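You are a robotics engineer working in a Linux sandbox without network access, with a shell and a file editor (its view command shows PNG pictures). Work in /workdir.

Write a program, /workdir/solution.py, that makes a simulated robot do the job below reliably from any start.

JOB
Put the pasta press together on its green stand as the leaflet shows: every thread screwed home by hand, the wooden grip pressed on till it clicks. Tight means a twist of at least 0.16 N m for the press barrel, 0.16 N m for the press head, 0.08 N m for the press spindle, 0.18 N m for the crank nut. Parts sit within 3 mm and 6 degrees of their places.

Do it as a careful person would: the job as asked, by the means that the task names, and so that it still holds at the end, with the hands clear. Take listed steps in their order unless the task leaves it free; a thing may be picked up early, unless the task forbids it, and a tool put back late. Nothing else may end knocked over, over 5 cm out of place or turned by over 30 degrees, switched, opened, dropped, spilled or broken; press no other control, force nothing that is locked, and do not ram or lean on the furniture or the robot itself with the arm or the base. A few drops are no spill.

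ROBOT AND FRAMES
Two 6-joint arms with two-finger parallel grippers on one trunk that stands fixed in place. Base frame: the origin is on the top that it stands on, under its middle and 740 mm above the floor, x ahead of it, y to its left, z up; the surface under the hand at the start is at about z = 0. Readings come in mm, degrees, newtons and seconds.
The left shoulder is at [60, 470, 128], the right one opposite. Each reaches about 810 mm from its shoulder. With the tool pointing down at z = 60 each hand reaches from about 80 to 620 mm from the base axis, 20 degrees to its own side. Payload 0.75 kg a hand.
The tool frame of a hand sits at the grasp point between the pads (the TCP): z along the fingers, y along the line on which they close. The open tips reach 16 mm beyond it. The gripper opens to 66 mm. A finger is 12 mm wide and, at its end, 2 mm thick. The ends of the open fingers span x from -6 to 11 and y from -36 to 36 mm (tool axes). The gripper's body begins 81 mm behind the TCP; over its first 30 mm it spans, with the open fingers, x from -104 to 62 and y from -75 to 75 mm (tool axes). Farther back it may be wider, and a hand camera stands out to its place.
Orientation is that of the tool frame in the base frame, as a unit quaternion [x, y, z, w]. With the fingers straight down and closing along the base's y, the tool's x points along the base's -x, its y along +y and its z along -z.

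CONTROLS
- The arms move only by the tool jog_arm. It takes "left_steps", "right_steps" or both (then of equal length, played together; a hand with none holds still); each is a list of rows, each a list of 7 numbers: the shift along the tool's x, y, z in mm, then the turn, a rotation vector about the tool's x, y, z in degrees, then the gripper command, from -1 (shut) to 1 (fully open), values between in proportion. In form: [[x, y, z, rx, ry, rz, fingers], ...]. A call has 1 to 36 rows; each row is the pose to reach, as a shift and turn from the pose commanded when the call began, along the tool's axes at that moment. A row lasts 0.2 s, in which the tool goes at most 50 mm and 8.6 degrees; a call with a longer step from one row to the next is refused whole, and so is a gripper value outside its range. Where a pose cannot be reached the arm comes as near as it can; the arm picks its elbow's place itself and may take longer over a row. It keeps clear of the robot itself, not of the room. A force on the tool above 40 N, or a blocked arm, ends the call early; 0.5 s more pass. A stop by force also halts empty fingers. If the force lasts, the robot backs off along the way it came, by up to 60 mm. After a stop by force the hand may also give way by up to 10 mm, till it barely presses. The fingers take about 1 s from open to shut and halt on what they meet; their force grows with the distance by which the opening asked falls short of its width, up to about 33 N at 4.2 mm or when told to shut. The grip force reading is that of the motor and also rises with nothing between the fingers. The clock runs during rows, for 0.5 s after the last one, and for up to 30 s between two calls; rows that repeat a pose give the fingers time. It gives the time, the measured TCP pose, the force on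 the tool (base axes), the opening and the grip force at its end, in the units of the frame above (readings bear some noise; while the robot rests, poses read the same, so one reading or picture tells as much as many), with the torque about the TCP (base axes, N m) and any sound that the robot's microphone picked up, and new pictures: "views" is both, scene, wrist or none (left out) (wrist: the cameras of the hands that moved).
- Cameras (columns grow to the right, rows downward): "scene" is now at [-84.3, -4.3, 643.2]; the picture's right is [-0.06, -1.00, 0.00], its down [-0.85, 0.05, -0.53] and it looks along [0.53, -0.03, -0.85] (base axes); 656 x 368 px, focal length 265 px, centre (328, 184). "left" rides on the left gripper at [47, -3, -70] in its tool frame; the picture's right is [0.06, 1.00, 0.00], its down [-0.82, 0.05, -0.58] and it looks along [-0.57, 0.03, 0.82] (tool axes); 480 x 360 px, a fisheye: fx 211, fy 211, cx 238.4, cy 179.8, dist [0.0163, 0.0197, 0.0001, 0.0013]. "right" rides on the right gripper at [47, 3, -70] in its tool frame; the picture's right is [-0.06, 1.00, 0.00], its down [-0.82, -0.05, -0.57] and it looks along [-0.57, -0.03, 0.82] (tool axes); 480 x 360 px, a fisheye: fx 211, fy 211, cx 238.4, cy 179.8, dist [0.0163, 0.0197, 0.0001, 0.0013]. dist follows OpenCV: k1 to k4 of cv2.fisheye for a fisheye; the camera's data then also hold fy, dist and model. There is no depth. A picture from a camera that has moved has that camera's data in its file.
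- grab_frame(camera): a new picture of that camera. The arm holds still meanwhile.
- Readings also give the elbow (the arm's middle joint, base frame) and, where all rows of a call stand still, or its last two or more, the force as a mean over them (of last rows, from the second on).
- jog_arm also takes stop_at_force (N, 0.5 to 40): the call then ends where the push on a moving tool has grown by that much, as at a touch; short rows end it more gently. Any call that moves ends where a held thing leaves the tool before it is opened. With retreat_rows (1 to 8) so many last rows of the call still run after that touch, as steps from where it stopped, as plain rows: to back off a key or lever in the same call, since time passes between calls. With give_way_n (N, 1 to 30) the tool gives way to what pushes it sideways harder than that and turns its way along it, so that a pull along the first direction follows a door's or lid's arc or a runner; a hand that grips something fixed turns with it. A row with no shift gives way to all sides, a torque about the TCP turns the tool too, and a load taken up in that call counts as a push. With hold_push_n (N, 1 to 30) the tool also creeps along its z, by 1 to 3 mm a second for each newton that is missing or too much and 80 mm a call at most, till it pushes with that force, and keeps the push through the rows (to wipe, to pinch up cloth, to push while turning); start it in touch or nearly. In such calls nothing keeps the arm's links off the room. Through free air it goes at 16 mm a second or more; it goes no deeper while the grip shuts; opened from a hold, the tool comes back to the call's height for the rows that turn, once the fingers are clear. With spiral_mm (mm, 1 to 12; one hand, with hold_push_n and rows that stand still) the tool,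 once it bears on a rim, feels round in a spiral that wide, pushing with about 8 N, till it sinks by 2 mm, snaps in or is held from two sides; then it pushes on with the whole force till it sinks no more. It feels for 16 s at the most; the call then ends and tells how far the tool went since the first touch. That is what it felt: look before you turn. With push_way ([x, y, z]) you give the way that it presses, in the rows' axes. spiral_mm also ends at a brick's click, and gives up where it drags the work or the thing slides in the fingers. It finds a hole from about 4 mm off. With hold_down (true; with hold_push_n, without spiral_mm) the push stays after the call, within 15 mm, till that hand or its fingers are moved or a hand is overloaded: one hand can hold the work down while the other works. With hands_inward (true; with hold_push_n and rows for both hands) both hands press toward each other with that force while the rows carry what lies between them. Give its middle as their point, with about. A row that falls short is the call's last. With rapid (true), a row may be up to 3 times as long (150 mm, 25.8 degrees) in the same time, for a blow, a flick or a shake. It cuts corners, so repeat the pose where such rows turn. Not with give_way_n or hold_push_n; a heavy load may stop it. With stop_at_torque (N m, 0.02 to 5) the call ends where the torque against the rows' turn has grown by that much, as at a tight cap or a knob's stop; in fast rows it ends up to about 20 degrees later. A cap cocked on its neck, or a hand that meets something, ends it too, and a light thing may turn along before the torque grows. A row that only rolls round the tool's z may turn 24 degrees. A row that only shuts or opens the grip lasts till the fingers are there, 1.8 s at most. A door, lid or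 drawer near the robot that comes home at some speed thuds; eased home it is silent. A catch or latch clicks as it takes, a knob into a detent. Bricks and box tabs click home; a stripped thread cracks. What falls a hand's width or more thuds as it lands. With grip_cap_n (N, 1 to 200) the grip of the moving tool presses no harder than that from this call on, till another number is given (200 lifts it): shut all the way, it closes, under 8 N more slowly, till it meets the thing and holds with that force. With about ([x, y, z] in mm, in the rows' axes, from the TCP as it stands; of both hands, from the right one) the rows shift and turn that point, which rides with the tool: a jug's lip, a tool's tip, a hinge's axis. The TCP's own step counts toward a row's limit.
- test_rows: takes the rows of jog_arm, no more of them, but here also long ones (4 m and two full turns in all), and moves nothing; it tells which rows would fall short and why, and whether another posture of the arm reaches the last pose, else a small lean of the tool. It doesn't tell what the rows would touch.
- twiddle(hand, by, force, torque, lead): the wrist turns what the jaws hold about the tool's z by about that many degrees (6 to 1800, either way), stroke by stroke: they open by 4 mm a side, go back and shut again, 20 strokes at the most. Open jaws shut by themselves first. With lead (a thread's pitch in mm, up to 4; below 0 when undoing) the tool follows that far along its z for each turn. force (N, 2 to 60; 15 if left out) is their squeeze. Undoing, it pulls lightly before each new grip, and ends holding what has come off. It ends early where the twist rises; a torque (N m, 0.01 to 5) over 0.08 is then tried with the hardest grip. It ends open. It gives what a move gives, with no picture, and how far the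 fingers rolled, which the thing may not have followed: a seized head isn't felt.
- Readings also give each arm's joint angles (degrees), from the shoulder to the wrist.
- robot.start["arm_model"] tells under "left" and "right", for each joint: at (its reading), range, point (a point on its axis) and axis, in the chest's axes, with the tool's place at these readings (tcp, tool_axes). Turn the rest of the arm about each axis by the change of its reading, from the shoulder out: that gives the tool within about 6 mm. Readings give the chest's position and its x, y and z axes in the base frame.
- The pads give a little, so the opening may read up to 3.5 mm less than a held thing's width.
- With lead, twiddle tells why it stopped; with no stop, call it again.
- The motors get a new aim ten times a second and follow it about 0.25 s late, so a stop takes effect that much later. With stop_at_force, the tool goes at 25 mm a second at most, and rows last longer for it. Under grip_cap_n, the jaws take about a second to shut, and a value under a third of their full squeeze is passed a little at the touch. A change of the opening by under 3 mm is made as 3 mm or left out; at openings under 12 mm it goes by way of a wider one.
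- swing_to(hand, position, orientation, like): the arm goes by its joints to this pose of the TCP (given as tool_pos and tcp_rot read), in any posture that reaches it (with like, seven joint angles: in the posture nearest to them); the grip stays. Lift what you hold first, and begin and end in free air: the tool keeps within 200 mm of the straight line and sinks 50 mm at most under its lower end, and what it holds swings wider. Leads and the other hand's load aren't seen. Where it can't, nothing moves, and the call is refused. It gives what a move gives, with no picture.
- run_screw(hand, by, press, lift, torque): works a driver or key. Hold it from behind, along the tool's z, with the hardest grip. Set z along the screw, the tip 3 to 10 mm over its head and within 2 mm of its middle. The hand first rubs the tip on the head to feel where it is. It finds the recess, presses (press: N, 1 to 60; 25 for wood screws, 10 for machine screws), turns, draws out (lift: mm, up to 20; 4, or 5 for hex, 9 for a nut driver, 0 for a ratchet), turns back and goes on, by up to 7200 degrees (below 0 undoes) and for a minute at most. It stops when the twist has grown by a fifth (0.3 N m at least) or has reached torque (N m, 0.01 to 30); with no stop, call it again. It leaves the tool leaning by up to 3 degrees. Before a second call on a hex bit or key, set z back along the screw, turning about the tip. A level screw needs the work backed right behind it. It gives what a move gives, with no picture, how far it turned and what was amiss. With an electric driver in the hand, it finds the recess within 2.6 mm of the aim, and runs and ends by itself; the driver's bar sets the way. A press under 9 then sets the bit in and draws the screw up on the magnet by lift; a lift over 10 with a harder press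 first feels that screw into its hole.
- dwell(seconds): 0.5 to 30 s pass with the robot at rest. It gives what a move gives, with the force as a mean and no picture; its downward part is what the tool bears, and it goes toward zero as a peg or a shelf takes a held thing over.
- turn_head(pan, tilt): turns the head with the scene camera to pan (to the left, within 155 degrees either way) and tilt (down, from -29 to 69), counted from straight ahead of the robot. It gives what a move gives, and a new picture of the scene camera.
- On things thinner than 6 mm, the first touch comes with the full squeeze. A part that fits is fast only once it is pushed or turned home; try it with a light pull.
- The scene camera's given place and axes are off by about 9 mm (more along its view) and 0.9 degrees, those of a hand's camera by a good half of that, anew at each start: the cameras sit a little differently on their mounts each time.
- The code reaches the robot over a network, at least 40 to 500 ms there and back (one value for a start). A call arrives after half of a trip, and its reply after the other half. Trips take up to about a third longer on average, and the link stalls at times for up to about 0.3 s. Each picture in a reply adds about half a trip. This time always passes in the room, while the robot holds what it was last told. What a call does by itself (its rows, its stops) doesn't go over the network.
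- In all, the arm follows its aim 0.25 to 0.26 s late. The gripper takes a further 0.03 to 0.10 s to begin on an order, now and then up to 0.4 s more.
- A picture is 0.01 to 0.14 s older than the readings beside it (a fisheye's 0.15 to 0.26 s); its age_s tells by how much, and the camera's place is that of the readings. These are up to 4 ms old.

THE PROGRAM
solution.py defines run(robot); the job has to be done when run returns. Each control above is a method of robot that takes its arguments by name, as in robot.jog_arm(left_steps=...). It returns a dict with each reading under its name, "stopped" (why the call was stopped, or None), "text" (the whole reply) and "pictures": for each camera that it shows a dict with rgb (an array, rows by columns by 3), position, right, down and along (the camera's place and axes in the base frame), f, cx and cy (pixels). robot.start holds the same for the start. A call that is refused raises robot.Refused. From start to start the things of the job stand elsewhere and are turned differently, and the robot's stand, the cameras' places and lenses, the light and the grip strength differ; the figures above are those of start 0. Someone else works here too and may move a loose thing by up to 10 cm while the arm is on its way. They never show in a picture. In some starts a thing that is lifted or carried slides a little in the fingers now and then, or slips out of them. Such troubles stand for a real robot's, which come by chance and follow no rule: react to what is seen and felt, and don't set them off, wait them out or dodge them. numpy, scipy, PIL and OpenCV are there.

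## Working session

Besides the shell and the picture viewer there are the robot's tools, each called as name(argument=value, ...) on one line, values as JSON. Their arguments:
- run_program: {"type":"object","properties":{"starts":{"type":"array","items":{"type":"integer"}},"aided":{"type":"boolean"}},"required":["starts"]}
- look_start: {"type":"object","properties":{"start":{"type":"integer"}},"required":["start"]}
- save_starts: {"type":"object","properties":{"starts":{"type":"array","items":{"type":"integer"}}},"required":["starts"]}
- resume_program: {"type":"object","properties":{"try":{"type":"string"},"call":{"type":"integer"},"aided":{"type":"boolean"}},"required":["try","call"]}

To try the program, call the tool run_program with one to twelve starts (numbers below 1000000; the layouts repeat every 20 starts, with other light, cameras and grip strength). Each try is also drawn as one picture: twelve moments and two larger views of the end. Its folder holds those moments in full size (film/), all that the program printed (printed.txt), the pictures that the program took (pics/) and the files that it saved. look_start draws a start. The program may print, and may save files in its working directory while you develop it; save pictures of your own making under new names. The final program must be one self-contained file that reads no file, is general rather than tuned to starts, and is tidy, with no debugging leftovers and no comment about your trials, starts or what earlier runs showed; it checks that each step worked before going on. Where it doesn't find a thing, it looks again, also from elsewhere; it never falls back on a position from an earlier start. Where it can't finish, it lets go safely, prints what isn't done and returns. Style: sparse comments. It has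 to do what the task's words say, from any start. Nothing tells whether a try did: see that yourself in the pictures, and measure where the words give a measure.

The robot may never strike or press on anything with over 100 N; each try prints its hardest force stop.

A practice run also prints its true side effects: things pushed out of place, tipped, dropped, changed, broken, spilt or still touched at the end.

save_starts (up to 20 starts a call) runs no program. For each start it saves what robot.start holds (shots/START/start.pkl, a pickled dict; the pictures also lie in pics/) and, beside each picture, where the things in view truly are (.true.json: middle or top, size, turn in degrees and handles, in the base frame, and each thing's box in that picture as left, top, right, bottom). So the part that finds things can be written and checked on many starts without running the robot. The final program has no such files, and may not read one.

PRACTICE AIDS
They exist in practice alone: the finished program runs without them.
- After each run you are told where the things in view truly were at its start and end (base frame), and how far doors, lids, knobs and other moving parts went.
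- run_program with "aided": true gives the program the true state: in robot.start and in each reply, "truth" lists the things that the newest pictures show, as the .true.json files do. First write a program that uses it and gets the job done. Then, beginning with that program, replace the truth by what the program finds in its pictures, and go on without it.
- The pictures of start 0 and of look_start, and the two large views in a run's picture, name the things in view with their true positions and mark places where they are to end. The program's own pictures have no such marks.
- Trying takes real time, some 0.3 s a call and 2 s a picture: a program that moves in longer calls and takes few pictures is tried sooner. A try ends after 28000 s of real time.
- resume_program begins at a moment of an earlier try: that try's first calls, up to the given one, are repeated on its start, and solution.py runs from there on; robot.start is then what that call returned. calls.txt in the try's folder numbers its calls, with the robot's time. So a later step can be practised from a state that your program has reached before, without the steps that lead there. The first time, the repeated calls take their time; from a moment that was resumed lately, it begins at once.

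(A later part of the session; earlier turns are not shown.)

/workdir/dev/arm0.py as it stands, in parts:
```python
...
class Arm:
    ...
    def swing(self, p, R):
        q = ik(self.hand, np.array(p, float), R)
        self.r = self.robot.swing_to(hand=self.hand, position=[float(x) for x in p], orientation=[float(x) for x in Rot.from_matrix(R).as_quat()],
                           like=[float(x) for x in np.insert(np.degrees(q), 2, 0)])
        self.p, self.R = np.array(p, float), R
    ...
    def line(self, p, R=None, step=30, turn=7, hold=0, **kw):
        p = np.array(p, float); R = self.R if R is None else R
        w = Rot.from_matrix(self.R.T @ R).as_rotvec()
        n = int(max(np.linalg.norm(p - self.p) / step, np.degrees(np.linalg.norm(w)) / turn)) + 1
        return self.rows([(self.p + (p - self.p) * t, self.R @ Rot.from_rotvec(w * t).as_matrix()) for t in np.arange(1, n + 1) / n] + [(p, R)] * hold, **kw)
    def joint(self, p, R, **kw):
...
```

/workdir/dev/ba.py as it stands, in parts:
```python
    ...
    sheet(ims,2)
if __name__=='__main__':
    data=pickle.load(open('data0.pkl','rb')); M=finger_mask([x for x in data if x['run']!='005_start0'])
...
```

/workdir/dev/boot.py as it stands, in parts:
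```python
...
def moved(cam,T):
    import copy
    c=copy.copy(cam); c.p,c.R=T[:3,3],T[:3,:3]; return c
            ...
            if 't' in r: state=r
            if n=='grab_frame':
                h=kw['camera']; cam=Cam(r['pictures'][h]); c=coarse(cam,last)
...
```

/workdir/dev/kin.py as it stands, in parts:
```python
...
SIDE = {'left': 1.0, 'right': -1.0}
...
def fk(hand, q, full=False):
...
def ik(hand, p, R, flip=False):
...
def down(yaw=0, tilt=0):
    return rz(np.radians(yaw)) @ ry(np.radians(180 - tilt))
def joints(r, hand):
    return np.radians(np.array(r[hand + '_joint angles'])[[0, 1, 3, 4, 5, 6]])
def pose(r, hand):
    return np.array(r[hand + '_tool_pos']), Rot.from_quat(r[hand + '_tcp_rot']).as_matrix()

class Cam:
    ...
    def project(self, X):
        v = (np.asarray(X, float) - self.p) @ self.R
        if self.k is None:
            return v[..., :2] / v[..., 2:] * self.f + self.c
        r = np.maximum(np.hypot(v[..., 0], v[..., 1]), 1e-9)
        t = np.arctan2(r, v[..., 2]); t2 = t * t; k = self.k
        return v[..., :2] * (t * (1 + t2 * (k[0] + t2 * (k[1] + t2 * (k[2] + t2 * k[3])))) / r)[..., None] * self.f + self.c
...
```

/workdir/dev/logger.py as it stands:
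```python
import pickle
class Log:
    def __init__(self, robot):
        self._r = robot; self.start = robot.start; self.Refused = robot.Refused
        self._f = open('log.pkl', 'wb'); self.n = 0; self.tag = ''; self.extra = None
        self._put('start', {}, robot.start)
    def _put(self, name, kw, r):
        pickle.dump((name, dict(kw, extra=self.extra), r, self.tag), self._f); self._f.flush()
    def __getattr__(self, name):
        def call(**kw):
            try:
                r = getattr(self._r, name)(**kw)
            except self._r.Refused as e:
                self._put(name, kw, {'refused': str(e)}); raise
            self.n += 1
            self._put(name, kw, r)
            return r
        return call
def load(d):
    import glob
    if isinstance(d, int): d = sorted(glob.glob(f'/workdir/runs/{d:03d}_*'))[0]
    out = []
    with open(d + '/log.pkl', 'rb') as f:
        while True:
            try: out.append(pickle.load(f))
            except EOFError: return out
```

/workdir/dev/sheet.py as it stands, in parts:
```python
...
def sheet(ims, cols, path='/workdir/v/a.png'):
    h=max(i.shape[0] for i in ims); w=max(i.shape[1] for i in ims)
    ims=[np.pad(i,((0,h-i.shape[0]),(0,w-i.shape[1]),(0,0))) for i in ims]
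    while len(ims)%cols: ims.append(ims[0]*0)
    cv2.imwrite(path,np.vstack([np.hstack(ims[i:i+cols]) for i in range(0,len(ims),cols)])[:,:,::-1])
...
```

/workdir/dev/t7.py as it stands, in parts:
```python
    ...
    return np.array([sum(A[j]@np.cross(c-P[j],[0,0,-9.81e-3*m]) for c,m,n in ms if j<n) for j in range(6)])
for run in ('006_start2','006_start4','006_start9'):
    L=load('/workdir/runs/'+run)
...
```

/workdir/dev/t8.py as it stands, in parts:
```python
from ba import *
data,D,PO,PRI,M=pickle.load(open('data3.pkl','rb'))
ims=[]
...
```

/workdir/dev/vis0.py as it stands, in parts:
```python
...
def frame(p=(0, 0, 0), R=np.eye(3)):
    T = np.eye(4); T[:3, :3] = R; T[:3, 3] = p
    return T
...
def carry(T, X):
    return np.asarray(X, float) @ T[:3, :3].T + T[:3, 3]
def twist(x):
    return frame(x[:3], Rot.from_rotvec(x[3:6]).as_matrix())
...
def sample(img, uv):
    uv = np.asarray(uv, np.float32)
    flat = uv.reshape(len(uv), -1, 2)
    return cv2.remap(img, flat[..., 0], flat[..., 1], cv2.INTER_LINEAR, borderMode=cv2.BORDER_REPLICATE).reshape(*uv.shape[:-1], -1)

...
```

run_program(starts=[2], aided=true)

```text
start 2: the program ran to its end; ended at 106 s after 56 calls; force stops 0; side effects: none; picture: runs/007_start2/film.png
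truly, at the start (base frame, mm): spaghetti die middle [334.0, -194.0, 8.0], turned 149.0 degrees; blue piston middle [387.0, 290.0, 31.0], turned -100.0 degrees; press crank middle [139.0, -44.0, 17.0], turned 32.0 degrees; press barrel middle [413.0, 133.0, 27.0], turned -166.0 degrees; press head middle [133.0, 230.0, 17.0], turned 157.0 degrees; press spindle middle [293.0, 156.0, 13.0], turned 58.0 degrees; crank nut middle [537.0, -203.0, 7.0], turned 82.0 degrees; wooden crank grip middle [115.0, -127.0, 12.0], turned -92.0 degrees; spindle holder middle [420.0, -170.0, 16.0], turned -90.0 degrees; pasta press leaflet middle [612.0, 80.0, 133.0], turned -83.0 degrees
truly, at the end (base frame, mm): spaghetti die middle [334.0, -194.0, 8.0], turned 149.0 degrees; blue piston middle [387.0, 290.0, 31.0], turned -100.0 degrees; press crank middle [139.0, -44.0, 17.0], turned 32.0 degrees; press barrel middle [413.0, 133.0, 27.0], turned -166.0 degrees; press head middle [133.0, 230.0, 17.0], turned 157.0 degrees; press spindle middle [293.0, 156.0, 13.0], turned 58.0 degrees; crank nut middle [537.0, -203.0, 7.0], turned 82.0 degrees; wooden crank grip middle [115.0, -127.0, 12.0], turned -92.0 degrees; spindle holder middle [420.0, -170.0, 16.0], turned -90.0 degrees
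the tool got
t: 92.2
left_tool_pos: [229.0, 400.1, 257.1]
left_tcp_rot: [0.172, 0.985, 0.001, -0.007]
left_contact_force: [0.5, 0.2, 0.8]
left_wrist_torque: [0.04, 0.01, -0.01]
left_finger_gap: 66.0
left_grip_force: 0.0
left_joint angles: [22.4, -32.5, 0.0, 114.1, 0.0, 99.2, 2.6]
left_elbow: [-43.0, 512.0, 412.8]
right_tool_pos: [199.7, -300.0, 16.1]
right_tcp_rot: [-0.5, 0.866, -0.001, -0.002]
right_contact_force: [-0.8, -1.8, 7.3]
right_wrist_torque: [0.03, -0.01, 0.01]
right_finger_gap: 0.0
right_grip_force: 25.0
right_joint angles: [50.6, -8.4, 0.0, 145.0, -0.1, 43.8, -9.3]
right_elbow: [69.0, -458.0, 434.0]
right joints allow a turn about the tool's z of: [180.0, -160.0]
chest position: [0.1, -0.0, 128.2]
chest axes: [[1.0, 0.0, 0.0001], [0.0, 1.0, -0.0001], [-0.0001, 0.0001, 1.0]]
head pan, tilt: [2.3, 59.2]
stopped in row 18 (right hand): the force on the tool changed by as much as was asked; the commanded pose now lies on the row's line, as far along as the tool got
still t 93.4 cmd [  0.   0. -60.] got [ -0.3   0.  -43.9] dq [ 0.08 -3.05 -1.26 -0.04  4.56  0.11] F [-0.7 -0.7  3.6] 
up40 t 94.9 cmd [  0.   0. -20.] got [-2.4 -2.8 -6.8] dq [ 0.08 -2.   -1.34 -0.08  4.46  0.22] F [-0.7  0.4 -2.3] 
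push t 98.8 cmd [  0.   0. -20.] got [  1.    1.4 -38.2] dq [ 0.1   3.32  1.4  -0.12 -4.94  0.28] F [ 1.4  0.6  2.8] 
t: 98.8
left_tool_pos: [229.0, 400.2, 257.1]
left_tcp_rot: [0.172, 0.985, 0.001, -0.007]
left_contact_force: [1.0, 0.6, 0.8]
left_mean force: [0.08, -0.06, 0.08]
left_wrist_torque: [0.01, 0.03, 0.0]
left_finger_gap: 66.0
left_grip_force: 0.0
left_joint angles: [22.4, -32.5, 0.0, 114.1, 0.0, 99.2, 2. dict_keys(['stopped', 'text', 't', 'left_tool_pos', 'left_tcp_rot', 'left_contact_force', 'left_mean force', 'left_wrist_torque', 'left_finger_gap', 'left_grip_force', 'left_joint angles', 'left_elbow', 'right_tool_pos', 'right_tcp_rot', 'right_contact_force', 'right_mean force', 'right_wrist_torque', 'right_finger_gap', 'right_grip_force', 'right_joint angles', 'right_elbow', "right joints allow a turn about the tool's z of", 'chest position', 'chest axes', 'head pan, tilt', 'truth', 'pictures'])
push t 102.7 cmd [  0.   0. -20.] got [  0.7   1.3 -43.9] dq [ 0.15  4.33  1.9  -0.12 -6.44  0.33] F [ 0.5 -1.5  1.9] 
still t 104.0 cmd [  0.   0. -20.] got [  0.7   1.3 -43.9] dq [ 0.15  4.33  1.9  -0.12 -6.44  0.33] F [ 1.1 -0.4  2.8] 
up40 t 105.5 cmd [  0.   0.  20.] got [-2.3 -2.3 -9. ] dq [ 0.14  4.06  3.09 -0.08 -6.02  0.29] F [ 0.3  0.5 -3.8]
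```

```bash
cd /workdir; grep -E "^(swing|dwell|z |side|dither|above|touch)" runs/007_start2/printed.txt | cut -c1-170; python3 - <<'EOF'
import sys; sys.path.insert(0,'dev')
from logger import load
L=load(7)
for n,kw,r,t in L[-4:-2]: print([l for l in r['text'].split('\n') if not l.startswith(('left','chest','head','right_'))], r['stopped'])
EOF
```

```text
swing t 4.1 cmd [ 0.  0.  0.] got [-2.2 -2.8 -8. ] dq [ 0.01  0.12  1.33  0.11 -0.07  0.27] F [-5.1 -6.4 -2.4] 
dwell t 5.3 cmd [ 0.  0.  0.] got [-2.  -2.5 -7.8] dq [ 0.02  0.13  1.27  0.06 -0.13  0.29] F [-4.1 -6.2 -1.6] 
dwell t 7.0 cmd [ 0.  0.  0.] got [-1.7 -2.2 -7.8] dq [ 0.01  0.26  1.04  0.06 -0.03  0.27] F [-3.8 -5.1 -1. ] 
dwell t 9.6 cmd [ 0.  0.  0.] got [-1.5 -2.  -7.8] dq [-0.03  0.29  1.    0.16 -0.06  0.24] F [-3.9 -4.9 -1.4] 
dwell t 14.3 cmd [ 0.  0.  0.] got [-1.2 -1.5 -7.7] dq [-0.05  0.31  0.95  0.2  -0.19  0.23] F [-2.1 -4.1 -0.5] 
dwell t 23.0 cmd [ 0.  0.  0.] got [-0.9 -1.1 -8.1] dq [-0.05  0.45  0.77  0.2  -0.15  0.22] F [-1.3 -1.5 -0.4] 
dwell t 39.7 cmd [ 0.  0.  0.] got [-0.7 -1.  -8.8] dq [-0.07  0.49  0.84  0.2  -0.26  0.37] F [-0.4 -2.   0.4] 
z t 40.6 cmd [ 0.  0.  2.] got [-0.3 -0.6 -6.3] dq [-0.06  0.55  0.62  0.15 -0.21  0.21] F [-4.2 -7.3 -1.9] 
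z t 41.5 cmd [ 0.  0.  4.] got [-0.4 -0.9 -5. ] dq [-0.09  0.52  0.81  0.2  -0.27  0.19] F [-4.5 -6.4 -2.4] 
z t 42.5 cmd [ 0.  0.  6.] got [-0.5 -1.5 -3.9] dq [-0.06  0.53  0.98  0.06 -0.23  0.1 ] F [-0.5 -1.6  0.9] 
z t 43.4 cmd [ 0.  0.  8.] got [ 0.  -1.5 -0.2] dq [-0.1   0.37  0.93  0.04 -0.28  0.  ] F [-5.2 -6.6 -2.5] 
z t 44.2 cmd [  0.   0.  10.] got [ 0.5 -1.   2. ] dq [-0.1   0.48  0.7  -0.01 -0.26 -0.  ] F [-4.6 -7.4 -3.7] 
z t 45.1 cmd [  0.   0.  12.] got [-0.1 -1.7  2.1] dq [-0.06  0.24  1.5  -0.06 -0.66 -0.07] F [-2.8 -6.3 -2.4] 
z t 46.0 cmd [  0.   0.  14.] got [-0.3 -1.7  4.1] dq [-0.05  0.18  1.61 -0.06 -0.71 -0.06] F [-4.8 -6.9 -2.4] 
z t 46.9 cmd [  0.   0.  16.] got [ 0.  -1.5  7. ] dq [-0.1   0.25  1.31  0.04 -0.53 -0.09] F [-4.7 -8.5 -3.8] 
z t 47.8 cmd [  0.   0.  18.] got [ 0.  -1.6  8.9] dq [-0.09  0.06  1.66 -0.01 -0.8  -0.09] F [-4.  -7.7 -2.3] 
z t 48.7 cmd [  0.   0.  20.] got [ 0.1 -1.5 11.7] dq [-0.11  0.26  1.16  0.04 -0.39 -0.1 ] F [-4.2 -8.  -2.4] 
z t 49.6 cmd [  0.   0.  18.] got [ 0.2 -1.1 11. ] dq [-0.1   0.51  0.46  0.04  0.06 -0.09] F [-1.9 -2.4 -0.8] 
z t 50.5 cmd [  0.   0.  16.] got [ 0.7  0.   9.2] dq [-0.08  0.65  0.17  0.03 -0.05 -0.07] F [ 1.8  3.7  2.3] 
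z t 51.4 cmd [  0.   0.  14.] got [ 0.8 -0.1  6.7] dq [-0.08  0.81 -0.03 -0.01  0.14 -0.08] F [ 2.2  4.4  1.7] 
z t 52.2 cmd [  0.   0.  12.] got [ 0.9 -0.1  2.5] dq [-0.07  0.91  0.23 -0.06 -0.06 -0.08] F [ 2.7  4.   2. ] 
z t 53.1 cmd [  0.   0.  10.] got [ 0.9 -0.1 -0.1] dq [-0.07  1.2  -0.17 -0.05  0.31 -0.08] F [ 2.9  5.2  2.2] 
z t 54.0 cmd [ 0.  0.  8.] got [ 0.6 -0.5 -6.3] dq [-0.09  1.28  0.5   0.02 -0.09 -0.09] F [ 4.6  7.5  1.5] 
z t 54.9 cmd [ 0.  0.  6.] got [ 0.5 -0.6 -9.6] dq [-0.07  1.39  0.57 -0.03 -0.1  -0.08] F [ 4.4  6.5  1.7] 
z t 55.8 cmd [ 0.  0.  4.] got [ 0.6 -0.5 -9.6] dq [-0.07  1.53 -0.07 -0.03  0.39 -0.08] F [ 4.   5.   1.2] 
z t 56.7 cmd [ 0.  0.  2.] got [  0.8   0.1 -10.9] dq [-0.06  1.48 -0.12 -0.04  0.24 -0.06] F [ 4.3  6.4  2.5] 
z t 57.5 cmd [ 0.  0.  0.] got [  0.9  -0.1 -14.8] dq [-0.08  1.68 -0.12 -0.03  0.28 -0.08] F [ 4.1  7.5  1.7] 
z t 58.4 cmd [ 0.  0. -2.] got [  0.4  -0.5 -17.8] dq [-0.04  1.65  0.13 -0.07  0.22 -0.05] F [ 4.1  4.8  1.4] 
z t 59.3 cmd [ 0.  0. -4.] got [  0.3  -0.4 -21.1] dq [-0.05  1.76  0.19 -0.01  0.15 -0.05] F [ 4.1  8.3  1.5] 
side t 60.2 cmd [ 0.86 -0.5  -4.  ] got [  0.3  -0.5 -21.1] dq [ 0.06  1.73  0.24 -0.01  0.13  0.05] F [ 3.3  5.1  1.4] 
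side t 61.1 cmd [ 1.72 -1.   -4.  ] got [  0.3  -0.5 -21. ] dq [ 0.19  1.62  0.42 -0.07 -0.04  0.18] F [ 4.5  7.2  1. ] 
side t 62.0 cmd [ 2.58 -1.5  -4.  ] got [  0.3  -0.5 -20.9] dq [ 0.3   1.62  0.41 -0.07 -0.02  0.29] F [ 0.9  2.3  0.1] 
side t 62.9 cmd [ 3.44 -2.   -4.  ] got [  2.2  -1.7 -20.8] dq [ 0.16  1.6   0.42 -0.08 -0.01 -0.  ] F [-0.7  1.  -1.1] 
side t 63.8 cmd [ 4.3 -2.5 -4. ] got [  2.3  -1.7 -20.6] dq [ 0.26  1.61  0.36 -0.08  0.04  0.1 ] F [-0.2  0.7 -0.9] 
side t 64.7 cmd [ 3.44 -2.   -4.  ] got [  2.4  -1.7 -20.4] dq [ 0.13  1.47  0.57 -0.03 -0.19  0.02] F [ 2.7  3.2  0.8] 
side t 65.5 cmd [ 2.58 -1.5  -4.  ] got [  2.4  -1.7 -20.3] dq [ 0.02  1.48  0.53 -0.03 -0.17 -0.09] F [ 0.9  0.8 -1.1] 
side t 66.4 cmd [ 1.72 -1.   -4.  ] got [  2.3  -1.7 -20.3] dq [-0.08  1.47  0.55 -0.03 -0.17 -0.18] F [ 3.9  4.6  0.8] 
side t 67.3 cmd [ 0.86 -0.5  -4.  ] got [  2.3  -1.7 -20.2] dq [-0.21  1.59  0.33  0.02  0.04 -0.21] F [ 1.5  1.8 -0.7] 
side t 68.2 cmd [ 0.  0. -4.] got [  1.3  -0.8 -20. ] dq [-0.18  1.67  0.13  0.03  0.14 -0.18] F [ 2.8  5.2  0.5] 
side t 69.1 cmd [-0.86  0.5  -4.  ] got [  0.8  -0.6 -20.1] dq [-0.23  1.65  0.2   0.03  0.1  -0.23] F [ 2.1  4.4  1.3] 
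dither t 73.6 cmd [-0.  0.  0.] got [  0.7  -1.7 -18.4] dq [-0.18  1.51  0.9   0.04 -0.2  -0.17] F [-0.4 -0.3 -2.2] 
dither t 78.2 cmd [-0.  0.  0.] got [ -0.8  -0.6 -17.4] dq [ 0.07  1.37  0.95 -0.06 -0.31  0.16] F [ 1.1  0.7 -2.1] 
dither t 82.8 cmd [-0.  0.  0.] got [  0.8  -0.9 -12.9] dq [-0.07  1.28  0.23 -0.14  0.14 -0.09] F [-1.4 -1.5  0.2] 
above t 88.0 cmd [ 0.  0.  0.] got [-1.5 -1.  -1.3] dq [ 0.22  0.12  0.2  -0.11  0.08  0.29] F [ 1.2  0.4  2.4] 
touch t 92.2 cmd [  0.   0. -60.] got [ -0.3   0.  -43.9] dq [ 0.08 -3.05 -1.26 -0.04  4.56  0.11] F [-0.8 -1.8  7.3] stopped in row 18 (right hand): the force on the too
['t: 98.8', "right joints allow a turn about the tool's z of: [180.0, -160.0]"] None
['t: 102.7', "right joints allow a turn about the tool's z of: [180.0, -160.0]"] None
```

```bash
cd /workdir; cat > solution.py <<'EOF'
import sys; sys.path.insert(0, '/workdir/dev')
from arm0 import *
from logger import Log
np.set_printoptions(precision=1, suppress=True, linewidth=220, sign=' ')

def run(robot):
    robot = Log(robot)
    A = {h: Arm(robot, h) for h in SIDE}
    A['left'].swing([230, 400, 260], down(-20))
    a = A['right']; h = 'right'
    def err():
        p, Rm = pose(a.r, h)
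        q = ik(h, p, Rm); _, _, Pj, Aj = fk(h, q, True)
        F, T = np.array(a.r[h + '_contact_force']), np.array(a.r[h + '_wrist_torque'])
        tau = [Aj[j] @ (np.cross(p - Pj[j], F) / 1000 + T) for j in (1, 2)]
        return [(p - a.p)[2], *tau]
    def seq(name, steps, **kw):
        E = []
        for d in steps:
            a.line(a.p + [0, 0, d], **kw); E.append(err())
        E = np.array(E); print(name, 'ez', E[:, 0]); print('     sh', E[:, 1]); print('     el', E[:, 2])
    for P in ([330, -20, 170.], [250, -130, 170.]):
        P = np.array(P); R = down(60)
        a.swing(P, R); print('swing', np.array(err()))
        seq('zero', [0] * 6)
        seq('down2', [-2] * 16)
        seq('up2', [2] * 16)
        a.swing(P, R); print('swing', np.array(err()))
        seq('pm30', [-30, 30] * 4, step=3)
        seq('pm30fast', [-30, 30] * 4, step=35)
        seq('down.5', [-.5] * 20)
EOF
```

```text
(no output)
```

run_program(starts=[2])

```text
start 2: the program ran to its end; ended at 171 s after 153 calls; force stops 0; side effects: none; picture: runs/008_start2/film.png
truly, at the start (base frame, mm): spaghetti die middle [334.0, -194.0, 8.0], turned 149.0 degrees; blue piston middle [387.0, 290.0, 31.0], turned -100.0 degrees; press crank middle [139.0, -44.0, 17.0], turned 32.0 degrees; press barrel middle [413.0, 133.0, 27.0], turned -166.0 degrees; press head middle [133.0, 230.0, 17.0], turned 157.0 degrees; press spindle middle [293.0, 156.0, 13.0], turned 58.0 degrees; crank nut middle [537.0, -203.0, 7.0], turned 82.0 degrees; wooden crank grip middle [115.0, -127.0, 12.0], turned -92.0 degrees; spindle holder middle [420.0, -170.0, 16.0], turned -90.0 degrees; pasta press leaflet middle [612.0, 80.0, 133.0], turned -83.0 degrees
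truly, at the end (base frame, mm): spaghetti die middle [334.0, -194.0, 8.0], turned 149.0 degrees; blue piston middle [387.0, 290.0, 31.0], turned -100.0 degrees; press crank middle [139.0, -44.0, 17.0], turned 32.0 degrees; press barrel middle [413.0, 133.0, 27.0], turned -166.0 degrees; press head middle [133.0, 230.0, 17.0], turned 157.0 degrees; press spindle middle [293.0, 156.0, 13.0], turned 58.0 degrees; crank nut middle [537.0, -203.0, 7.0], turned 82.0 degrees; wooden crank grip middle [115.0, -127.0, 12.0], turned -92.0 degrees; spindle holder middle [420.0, -170.0, 16.0], turned -90.0 degrees; pasta press leaflet middle [612.0, 80.0, 133.0], turned -83.0 degrees
.4  0.  -0.5 -0.3 -0.8]
     el [-1.1 -0.8 -1.3 -0.4 -1.2 -1.4 -1.1 -1.3 -1.8 -1.6 -1.6 -1.8 -1.1 -1.5 -1.1 -1.6]
up2 ez [-14.2 -14.1 -13.3 -14.7 -14.5 -14.2 -13.1 -12.7 -13.  -12.3 -13.4 -13.2  -8.3 -10.1 -10.7  -9.1]
     sh [-0.1  1.1  0.5  1.1  1.   0.8  1.4  1.   0.4  1.1  1.   1.1  0.9  0.8  1.3  1. ]
     el [-0.8  1.6  1.2  1.5  1.7  1.5  1.5  1.7  1.4  1.7  1.6  1.5  1.9  1.7  1.8  2. ]
swing [-9.   0.6  1.7]
pm30 ez [-10.5 -10.3  -9.7 -12.  -14.8  -7.5 -13.6 -10. ]
     sh [-1.1  0.7 -1.   0.8 -0.8  0.6 -1.   1.2]
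     el [-1.7  1.7 -1.5  1.5 -2.1  2.  -1.7  2. ]
pm30fast ez [-13.2  -9.6  -7.3  -9.4 -13.9 -14.7 -19.2 -16.9]
     sh [-0.5  1.1 -0.4  0.8 -1.1  0.7 -0.4  0.7]
     el [-1.7  2.  -0.9  2.  -1.9  1.5 -1.7  1.2]
down.5 ez [-15.3 -14.8 -14.4 -13.9 -13.5 -13.1 -13.4 -14.9 -14.4 -14.  -14.5 -14.  -13.6 -13.1 -14.1 -16.2 -16.1 -15.6 -17.8 -17.3]
     sh [-0.5 -0.5 -0.6 -0.8 -0.9 -0.9 -1.2 -0.5 -0.6 -0.8 -0.6 -0.9 -0.2 -0.5 -0.8 -0.8 -0.3 -0.6 -0.2 -0.2]
     el [-1.  -1.5 -1.3 -1.4 -1.5 -1.8 -1.8 -1.7 -1.6 -1.7 -1.6 -1.6 -1.2 -1.3 -2.  -2.  -1.2 -1.7 -1.8 -0.9]
swing [-10.4  -0.2  -1.9]
zero ez [-10.7 -10.7 -10.6 -10.6 -10.6 -10.5]
     sh [-0.3 -0.  -0.2 -0.1 -0.  -0.1]
     el [-1.9 -1.8 -1.7 -1.3 -1.3 -1.6]
down2 ez [-8.6 -7.9 -6.7 -6.9 -5.2 -6.1 -5.3 -5.1 -5.3 -4.5 -3.6 -2.1 -1.  -1.1 -0.5 -0.8]
     sh [ 0.3 -0.  -0.2 -0.3 -0.7 -0.6 -0.3 -0.6 -0.3 -0.7 -0.5 -0.5 -0.5 -0.6 -0.5 -0.3]
     el [-1.2 -1.4 -1.5 -1.2 -1.  -1.2 -1.  -1.  -1.  -1.1 -0.8 -0.7 -0.5 -0.6 -0.5 -0.4]
up2 ez [ -3.3  -5.5  -6.3  -8.1  -9.9 -11.  -11.  -11.8 -11.5 -12.8 -12.8 -12.5 -13.2 -14.  -13.9 -14.2]
     sh [-0.1  0.3  0.3  0.8  0.7  0.8  0.7  0.9  0.7  0.9  1.   1.   0.4  0.8  1.   1. ]
     el [ 0.1  1.   1.4  1.2  0.7  1.3  1.   1.2  1.1  0.9  1.3  0.9  0.5  0.9  0.9  0.5]
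swing [-13.8   0.7   0.6]
pm30 ez [ -1.1 -15.2  -2.2 -15.8  -2.  -14.5  -1.5 -14.2]
     sh [-0.7  0.9 -0.8  1.1 -0.3  1.  -0.8  0.8]
     el [-0.8  0.6 -0.9  0.6 -0.6  0.7 -0.8  0.4]
pm30fast ez [ -0.8 -11.7  -0.1 -13.5  -1.6 -14.5  -2.4 -14.3]
     sh [-0.9  0.7 -0.5  1.  -0.6  1.  -0.5  0.9]
     el [-0.6  0.9 -0.6  0.5 -1.   0.8 -1.   0.4]
down.5 ez [-13.  -12.2 -11.5 -11.  -10.3  -9.4  -8.8  -8.3  -7.8  -7.3  -6.9  -6.5  -6.7  -6.4  -6.7  -6.3  -5.9  -5.5  -5.1  -5.5]
     sh [ 0.8  0.9  0.5  0.4  0.4  0.7 -0.1  0.1 -0.1 -0.5 -0.5 -0.1 -0.3 -0.4 -0.3 -0.1 -0.3 -0.4 -0.4 -0.1]
     el [ 0.3  0.9  0.2  0.1  0.7  0.4 -0.3 -0.6 -1.2 -1.3 -1.4 -1.1 -1.3 -1.3 -1.2 -1.2 -0.6 -0.8 -0.7 -0.7]
```

```bash
cd /workdir; cat runs/008*/printed.txt
```

```text
swing [-7.7  1.1  2.2]
zero ez [-7.6 -7.6 -7.5 -7.5 -7.5 -7.5]
     sh [ 0.3  0.6  1.   0.5  0.7  0.5]
     el [ 1.8  1.8  1.8  1.6  1.6  1.5]
down2 ez [ -7.7  -6.5  -8.7  -7.   -6.2  -8.3  -7.9  -8.8  -9.6 -12.5 -11.5 -10.  -11.3 -11.7 -10.9 -12.1]
     sh [-0.9 -0.7 -1.  -0.  -1.2 -1.  -0.6 -0.8 -1.  -0.6 -0.7 -1.4  0.  -0.5 -0.3 -0.8]
     el [-1.1 -0.8 -1.3 -0.4 -1.2 -1.4 -1.1 -1.3 -1.8 -1.6 -1.6 -1.8 -1.1 -1.5 -1.1 -1.6]
up2 ez [-14.2 -14.1 -13.3 -14.7 -14.5 -14.2 -13.1 -12.7 -13.  -12.3 -13.4 -13.2  -8.3 -10.1 -10.7  -9.1]
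     sh [-0.1  1.1  0.5  1.1  1.   0.8  1.4  1.   0.4  1.1  1.   1.1  0.9  0.8  1.3  1. ]
     el [-0.8  1.6  1.2  1.5  1.7  1.5  1.5  1.7  1.4  1.7  1.6  1.5  1.9  1.7  1.8  2. ]
swing [-9.   0.6  1.7]
pm30 ez [-10.5 -10.3  -9.7 -12.  -14.8  -7.5 -13.6 -10. ]
     sh [-1.1  0.7 -1.   0.8 -0.8  0.6 -1.   1.2]
     el [-1.7  1.7 -1.5  1.5 -2.1  2.  -1.7  2. ]
pm30fast ez [-13.2  -9.6  -7.3  -9.4 -13.9 -14.7 -19.2 -16.9]
     sh [-0.5  1.1 -0.4  0.8 -1.1  0.7 -0.4  0.7]
     el [-1.7  2.  -0.9  2.  -1.9  1.5 -1.7  1.2]
down.5 ez [-15.3 -14.8 -14.4 -13.9 -13.5 -13.1 -13.4 -14.9 -14.4 -14.  -14.5 -14.  -13.6 -13.1 -14.1 -16.2 -16.1 -15.6 -17.8 -17.3]
     sh [-0.5 -0.5 -0.6 -0.8 -0.9 -0.9 -1.2 -0.5 -0.6 -0.8 -0.6 -0.9 -0.2 -0.5 -0.8 -0.8 -0.3 -0.6 -0.2 -0.2]
     el [-1.  -1.5 -1.3 -1.4 -1.5 -1.8 -1.8 -1.7 -1.6 -1.7 -1.6 -1.6 -1.2 -1.3 -2.  -2.  -1.2 -1.7 -1.8 -0.9]
swing [-10.4  -0.2  -1.9]
zero ez [-10.7 -10.7 -10.6 -10.6 -10.6 -10.5]
     sh [-0.3 -0.  -0.2 -0.1 -0.  -0.1]
     el [-1.9 -1.8 -1.7 -1.3 -1.3 -1.6]
down2 ez [-8.6 -7.9 -6.7 -6.9 -5.2 -6.1 -5.3 -5.1 -5.3 -4.5 -3.6 -2.1 -1.  -1.1 -0.5 -0.8]
     sh [ 0.3 -0.  -0.2 -0.3 -0.7 -0.6 -0.3 -0.6 -0.3 -0.7 -0.5 -0.5 -0.5 -0.6 -0.5 -0.3]
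     el [-1.2 -1.4 -1.5 -1.2 -1.  -1.2 -1.  -1.  -1.  -1.1 -0.8 -0.7 -0.5 -0.6 -0.5 -0.4]
up2 ez [ -3.3  -5.5  -6.3  -8.1  -9.9 -11.  -11.  -11.8 -11.5 -12.8 -12.8 -12.5 -13.2 -14.  -13.9 -14.2]
     sh [-0.1  0.3  0.3  0.8  0.7  0.8  0.7  0.9  0.7  0.9  1.   1.   0.4  0.8  1.   1. ]
     el [ 0.1  1.   1.4  1.2  0.7  1.3  1.   1.2  1.1  0.9  1.3  0.9  0.5  0.9  0.9  0.5]
swing [-13.8   0.7   0.6]
pm30 ez [ -1.1 -15.2  -2.2 -15.8  -2.  -14.5  -1.5 -14.2]
     sh [-0.7  0.9 -0.8  1.1 -0.3  1.  -0.8  0.8]
     el [-0.8  0.6 -0.9  0.6 -0.6  0.7 -0.8  0.4]
pm30fast ez [ -0.8 -11.7  -0.1 -13.5  -1.6 -14.5  -2.4 -14.3]
     sh [-0.9  0.7 -0.5  1.  -0.6  1.  -0.5  0.9]
     el [-0.6  0.9 -0.6  0.5 -1.   0.8 -1.   0.4]
down.5 ez [-13.  -12.2 -11.5 -11.  -10.3  -9.4  -8.8  -8.3  -7.8  -7.3  -6.9  -6.5  -6.7  -6.4  -6.7  -6.3  -5.9  -5.5  -5.1  -5.5]
     sh [ 0.8  0.9  0.5  0.4  0.4  0.7 -0.1  0.1 -0.1 -0.5 -0.5 -0.1 -0.3 -0.4 -0.3 -0.1 -0.3 -0.4 -0.4 -0.1]
     el [ 0.3  0.9  0.2  0.1  0.7  0.4 -0.3 -0.6 -1.2 -1.3 -1.4 -1.1 -1.3 -1.3 -1.2 -1.2 -0.6 -0.8 -0.7 -0.7]
```

```bash
cd /workdir; python3 - <<'EOF'
import sys; sys.path.insert(0,'dev')
from logger import load
from kin import *
np.set_printoptions(precision=2, suppress=True, linewidth=220, sign=' ')
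L=load(8); h='right'
for i,(n,kw,r,t) in enumerate(L):
    if n=='jog_arm' and (i<58 and (i%2 or i>40) or 116<i<124):
        qc=ik(h,*kw['extra']['cmd']); p,R=pose(r,h); q=joints(r,h)
        print(i,np.degrees(qc[[1,2,4]]),np.degrees(q-qc)[[1,2,4]],p-kw['extra']['cmd'][0],fk(h,q)[0]-p, np.degrees(Rot.from_matrix(R@kw['extra']['cmd'][1].T).as_rotvec()))
EOF
```

```text
3 [ 36.6   46.38  97.02] [ 0.5   0.72  0.18] [-1.4 -2.3 -7.6] [ 0.46  0.08 -0.69] [-1.17  0.65 -0.41]
5 [ 36.6   46.38  97.02] [ 0.5   0.62  0.18] [-1.4 -2.1 -7.5] [ 0.61  0.14 -0.28] [-1.17  0.65 -0.41]
7 [ 36.6   46.38  97.02] [ 0.5   0.52  0.18] [-1.3 -1.9 -7.5] [ 0.66  0.19  0.23] [-1.01  0.61 -0.41]
9 [ 36.52  46.9   96.58] [ 0.68  0.4  -0.08] [-0.3 -0.6 -7.7] [ 0.34  0.02 -0.58] [-0.86  0.56 -0.25]
11 [ 36.39  47.9   95.71] [ 0.81  0.3  -0.01] [-0.4 -0.5 -8.7] [ 0.47 -0.03 -0.27] [-0.95  0.51 -0.25]
13 [ 36.27  48.87  94.85] [ 0.93 -0.47  0.35] [ 0.5  0.5 -6.2] [ 0.15 -0.06  0.17] [-0.64  0.42 -0.25]
15 [ 36.18  49.8   94.02] [ 1.12 -0.4   0.38] [ 0.1 -0.1 -7.9] [ 0.39  0.28 -0.26] [-0.95  0.51 -0.25]
17 [ 36.1  50.7  93.2] [ 1.2 -0.2  0.3] [-0.2 -0.5 -9.6] [ 0.48  0.32 -0.3 ] [-1.17  0.65 -0.25]
19 [ 36.05  51.57  92.39] [ 1.25  0.03  0.21] [ -0.2  -1.  -11.5] [ 0.2   0.36 -0.14] [-1.23  0.75 -0.25]
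21 [ 36.01  52.4   91.59] [ 1.29  0.    0.21] [ -0.1  -0.7 -11.3] [ 0.13  0.11 -0.53] [-1.23  0.75 -0.25]
23 [ 35.98  53.21  90.81] [ 1.32 -0.21  0.39] [ -0.3  -0.8 -10.9] [ 0.33  0.21 -0.07] [-1.23  0.75 -0.25]
25 [ 35.98  53.21  90.81] [ 1.32  0.49 -0.31] [ -0.6  -1.  -14.2] [ 0.61  0.37 -0.44] [-1.23  0.75 -0.25]
27 [ 36.01  52.4   91.59] [ 1.19  0.5   0.01] [ -0.7  -1.2 -13.3] [ 0.19 -0.29 -0.2 ] [-1.38  0.79 -0.25]
29 [ 36.05  51.57  92.39] [ 1.15  0.73 -0.29] [ -0.7  -1.6 -14.5] [ 0.36  0.4   0.13] [-1.44  0.89 -0.25]
31 [ 36.1  50.7  93.2] [ 1.1  0.6 -0.1] [ -0.8  -1.3 -13.1] [ 0.72 -0.16 -0.04] [-1.38  0.79 -0.25]
33 [ 36.18  49.8   94.02] [ 1.02  0.8  -0.22] [ -0.7  -1.5 -13. ] [ 0.55 -0.06 -0.47] [-1.38  0.79 -0.25]
35 [ 36.27  48.87  94.85] [ 0.93  1.03 -0.25] [ -1.   -1.9 -13.4] [ 0.59 -0.1  -0.4 ] [-1.38  0.79 -0.25]
37 [ 36.39  47.9   95.71] [ 0.71  0.3   0.09] [-0.3 -0.9 -8.3] [ 0.46 -0.15  0.25] [-0.95  0.51 -0.25]
39 [ 36.52  46.9   96.58] [ 0.68  1.   -0.18] [ -1.   -2.  -10.7] [ 0.58 -0.01 -0.67] [-1.23  0.75 -0.25]
42 [ 35.98  53.21  90.81] [ 1.32 -0.31  0.29] [  0.   -0.2 -10.5] [ 0.69  0.03  0.04] [-1.27  0.59 -0.25]
43 [ 36.6   46.38  97.02] [ 0.6   1.02 -0.32] [ -0.8  -1.8 -10.3] [ 0.62  0.18 -0.48] [-1.11  0.55 -0.25]
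44 [ 35.98  53.21  90.81] [ 1.32 -0.41  0.39] [ 0.   0.1 -9.7] [ 0.69 -0.27 -0.24] [-1.11  0.55 -0.16]
45 [ 36.6   46.38  97.02] [ 0.6   1.32 -0.32] [ -1.3  -2.4 -12. ] [ 0.66  0.01 -0.32] [-1.33  0.69 -0.25]
46 [ 35.98  53.21  90.81] [ 1.32  0.49 -0.01] [ -1.   -1.8 -14.8] [-0.01  0.56  0.19] [-1.64  0.77 -0.25]
47 [ 36.6   46.38  97.02] [ 0.6   0.42  0.08] [-0.4 -1.2 -7.5] [ 0.42 -0.09 -0.17] [-0.9   0.41 -0.25]
48 [ 35.98  53.21  90.81] [ 1.42  0.19  0.09] [ -0.5  -1.2 -13.6] [-0.15  0.58 -0.37] [-1.48  0.73 -0.25]
49 [ 36.6   46.38  97.02] [ 0.6   0.92 -0.22] [ -0.6  -1.6 -10. ] [ 0.39 -0.06 -0.26] [-1.11  0.55 -0.25]
50 [ 35.98  53.21  90.81] [ 1.42  0.09  0.09] [ -0.4  -0.9 -13.2] [-0.06  0.58 -0.26] [-1.48  0.73 -0.25]
51 [ 36.6   46.38  97.02] [ 0.8   0.52 -0.22] [ 0.1 -0.5 -9.6] [ 0.36 -0.04 -0.44] [-0.9   0.41 -0.25]
52 [ 35.98  53.21  90.81] [ 1.62 -1.41  0.79] [ 1.   1.6 -7.3] [-0.02  0.49 -0.2 ] [-0.9   0.41 -0.25]
53 [ 36.6   46.38  97.02] [ 1.5  -0.78  0.38] [ 1.   1.2 -9.4] [ 0.56  0.07 -0.34] [-0.9   0.41 -0.25]
54 [ 35.98  53.21  90.81] [ 2.42 -1.51  0.79] [  1.3   2.  -13.9] [-0.14  0.4  -0.45] [-1.48  0.73 -0.16]
55 [ 36.6   46.38  97.02] [ 1.6   0.12 -0.12] [  0.5   0.6 -14.7] [-0.18  0.4  -0.61] [-1.33  0.69 -0.25]
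56 [ 35.98  53.21  90.81] [ 2.42 -0.51  0.29] [  0.3   0.5 -19.2] [-0.06  0.36 -0.32] [-1.85  0.92 -0.25]
57 [ 36.6   46.38  97.02] [ 1.6   0.52 -0.32] [  0.    0.  -16.9] [ 0.06  0.57 -0.47] [-1.64  0.77 -0.25]
118 [  7.7   97.27  75.03] [ 0.5  -0.47  0.37] [ 0.8  0.2 -1.1] [ 0.03  0.56  0.08] [-0.47  0.13 -0.1 ]
119 [  6.51  93.    80.5 ] [ 1.59  0.9  -0.2 ] [ -1.1  -2.7 -15.2] [ 0.25  0.44 -0.21] [-1.91  1.01 -0.25]
120 [  7.7   97.27  75.03] [ 0.4  -0.07  0.27] [-0.3 -0.7 -2.2] [ 0.35  0.06 -0.15] [-0.47  0.13 -0.16]
121 [  6.51  93.    80.5 ] [ 1.49  1.1  -0.4 ] [ -1.3  -2.6 -15.8] [ 0.32  0.11  0.04] [-1.85  0.92 -0.25]
122 [  7.7   97.27  75.03] [ 0.3  -0.07  0.27] [-0.4 -1.1 -2. ] [ 0.44  0.44  0.33] [-0.47  0.13 -0.1 ]
123 [  6.51  93.    80.5 ] [ 1.49  0.9  -0.3 ] [ -0.8  -2.3 -14.5] [ 0.1   0.3  -0.25] [-1.75  0.97 -0.1 ]
```

```bash
cd /workdir
cat > solution.py <<'EOF'
import sys; sys.path.insert(0, '/workdir/dev')
from arm0 import *
from logger import Log

def run(robot):
    robot = Log(robot)
    A = {h: Arm(robot, h) for h in SIDE}
    a, b = A['right'], A['left']
    a.swing([300, -300, 200], down(0))
    b.swing([300, 170, 290], down(-90, 55))
    a.joint([300, -130, 170], down(0))
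    for yaw, g in ((0, 1), (45, 1), (90, 1), (90, -1), (-90, 1), (180, 1)):
        robot.tag = f'yaw {yaw} {g}'
        a.grip = g; a.joint(a.p, down(yaw)); a.line(a.p, hold=6)
        robot.grab_frame(camera='left')
    b.joint([300, 80, 200], down(-90, 55)); b.line(b.p, hold=3)
    for yaw, g in ((90, 1), (0, 1)):
        robot.tag = f'near yaw {yaw} {g}'
        a.grip = g; a.joint([300, -90, 180], down(yaw)); a.line(a.p, hold=6)
        robot.grab_frame(camera='left')
EOF
cat > dev/t9.py <<'EOF'
from ba import *
def calib(X,h):
    pre=[inv(frame(*pose(x['r'],h)))@frame(x['cam'].p,x['cam'].R) for x in X]
    M0=frame(np.mean([m[:3,3] for m in pre],0),Rot.from_matrix([m[:3,:3] for m in pre]).mean().as_matrix())
    Q=[]
    for x in X:
        T=frame(x['cam'].p,x['cam'].R)@inv(M0); Q.append(ik(h,T[:3,3],T[:3,:3]))
    def res(v):
        out=[]
        for x,q in zip(X,Q):
            T=frame(*fk(h,q+v[:6]))@M0@twist(v[6:12])
            out.append(np.r_[T[:3,3]-x['T'][:3,3],np.degrees(Rot.from_matrix(T[:3,:3]@x['T'][:3,:3].T).as_rotvec())*4])
        return np.r_[np.ravel(out),v[:6]/0.05,v[6:9]/5,v[9:12]/0.006]
    v=least_squares(res,np.zeros(12),loss='soft_l1').x
    return v[:6],M0,M0@twist(v[6:])
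def true_cam(cam,h,C):
    T=frame(cam.p,cam.R)@inv(C[1]); q=ik(h,T[:3,3],T[:3,:3])
    return moved(cam,frame(*fk(h,q+C[0]))@C[2])
data,D,PO,PRI,M=pickle.load(open('data3.pkl','rb'))
CAL={(run,h):calib([x for x in data if x['run']==run and x['hand']==h and x['m']>150],h) for run in {x['run'] for x in data} for h in SIDE}
if __name__=='__main__':
    ims=[]
    for n,kw,r,tag in load(9):
        if 't' in r: st=r
        if n=='grab_frame' and tag in('yaw 0 1','yaw 90 1','near yaw 90 1','near yaw 0 1'):
            cam=true_cam(Cam(r['pictures']['left']),'left',CAL['006_start9','left'])
            T=frame(*fk('right',ik('right',*pose(st,'right'))+CAL['006_start9','right'][0]))
            near='near' in tag; s=6 if near else 2.4; W=75 if near else 130; ax=0 if 'yaw 0' in tag else 1
            gz,gr=np.meshgrid(np.arange(-100 if near else -270,25,1/s),np.arange(-W,W,1/s) if not near else np.arange(-65,65,1/s)); W=65 if near else W
            im=sample(cam.rgb,cam.project(T[:3,3]+gz[...,None]*T[:3,2]+gr[...,None]*T[:3,ax])); im=((im/255)**0.5*255).astype(np.uint8).copy()
            for z in range(-260,21,20): x=int((z-gz[0,0])*s); cv2.line(im,(x,0),(x,2000),(255,0,255),1) if z%40==0 else 0; cv2.putText(im,str(z),(x+2,12),0,0.4,(255,255,0))
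            for q in range(-120,121,20): y=int((q+W)*s); cv2.line(im,(0,y),(2000,y),(255,0,255),1) if q%40==0 else 0; cv2.putText(im,str(q),(2,y),0,0.4,(255,255,0))
            ims.append(im); print(tag,carry(inv(T),cam.p))
    sheet(ims,2)
EOF
```

```text
(no output)
```

run_program(starts=[9])

```text
start 9: the program ran to its end; ended at 50 s after 29 calls; force stops 0; side effects: none; picture: runs/009_start9/film.png
truly, at the start (base frame, mm): spaghetti die middle [413.0, 121.0, 8.0], turned -66.0 degrees; blue piston middle [327.0, 252.0, 31.0], turned 19.0 degrees; press crank middle [224.0, -106.0, 17.0], turned -31.0 degrees; press barrel middle [398.0, 354.0, 27.0], turned -122.0 degrees; press head middle [180.0, 298.0, 17.0], turned -81.0 degrees; press spindle middle [146.0, 122.0, 13.0], turned -136.0 degrees; crank nut middle [288.0, -214.0, 7.0], turned 107.0 degrees; wooden crank grip middle [185.0, 32.0, 12.0], turned 124.0 degrees; spindle holder middle [370.0, -70.0, 16.0], turned -90.0 degrees; pasta press leaflet middle [582.0, 53.0, 133.0], turned -87.0 degrees
truly, at the end (base frame, mm): spaghetti die middle [413.0, 121.0, 8.0], turned -66.0 degrees; blue piston middle [327.0, 252.0, 31.0], turned 19.0 degrees; press crank middle [224.0, -106.0, 17.0], turned -31.0 degrees; press barrel middle [398.0, 354.0, 27.0], turned -122.0 degrees; press head middle [180.0, 298.0, 17.0], turned -81.0 degrees; press spindle middle [146.0, 122.0, 13.0], turned -136.0 degrees; crank nut middle [288.0, -214.0, 7.0], turned 107.0 degrees; wooden crank grip middle [185.0, 32.0, 12.0], turned 124.0 degrees; spindle holder middle [370.0, -70.0, 16.0], turned -90.0 degrees; pasta press leaflet middle [582.0, 53.0, 133.0], turned -87.0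 degrees
```

```bash
cd /workdir/dev; python3 t9.py
```

```text
yaw 0 1 [  15.39  393.02 -131.48]
yaw 90 1 [-392.03   21.9  -130.6 ]
near yaw 90 1 [-268.56   14.49  -34.61]
near yaw 0 1 [ 14.6  267.12 -33.69]
```

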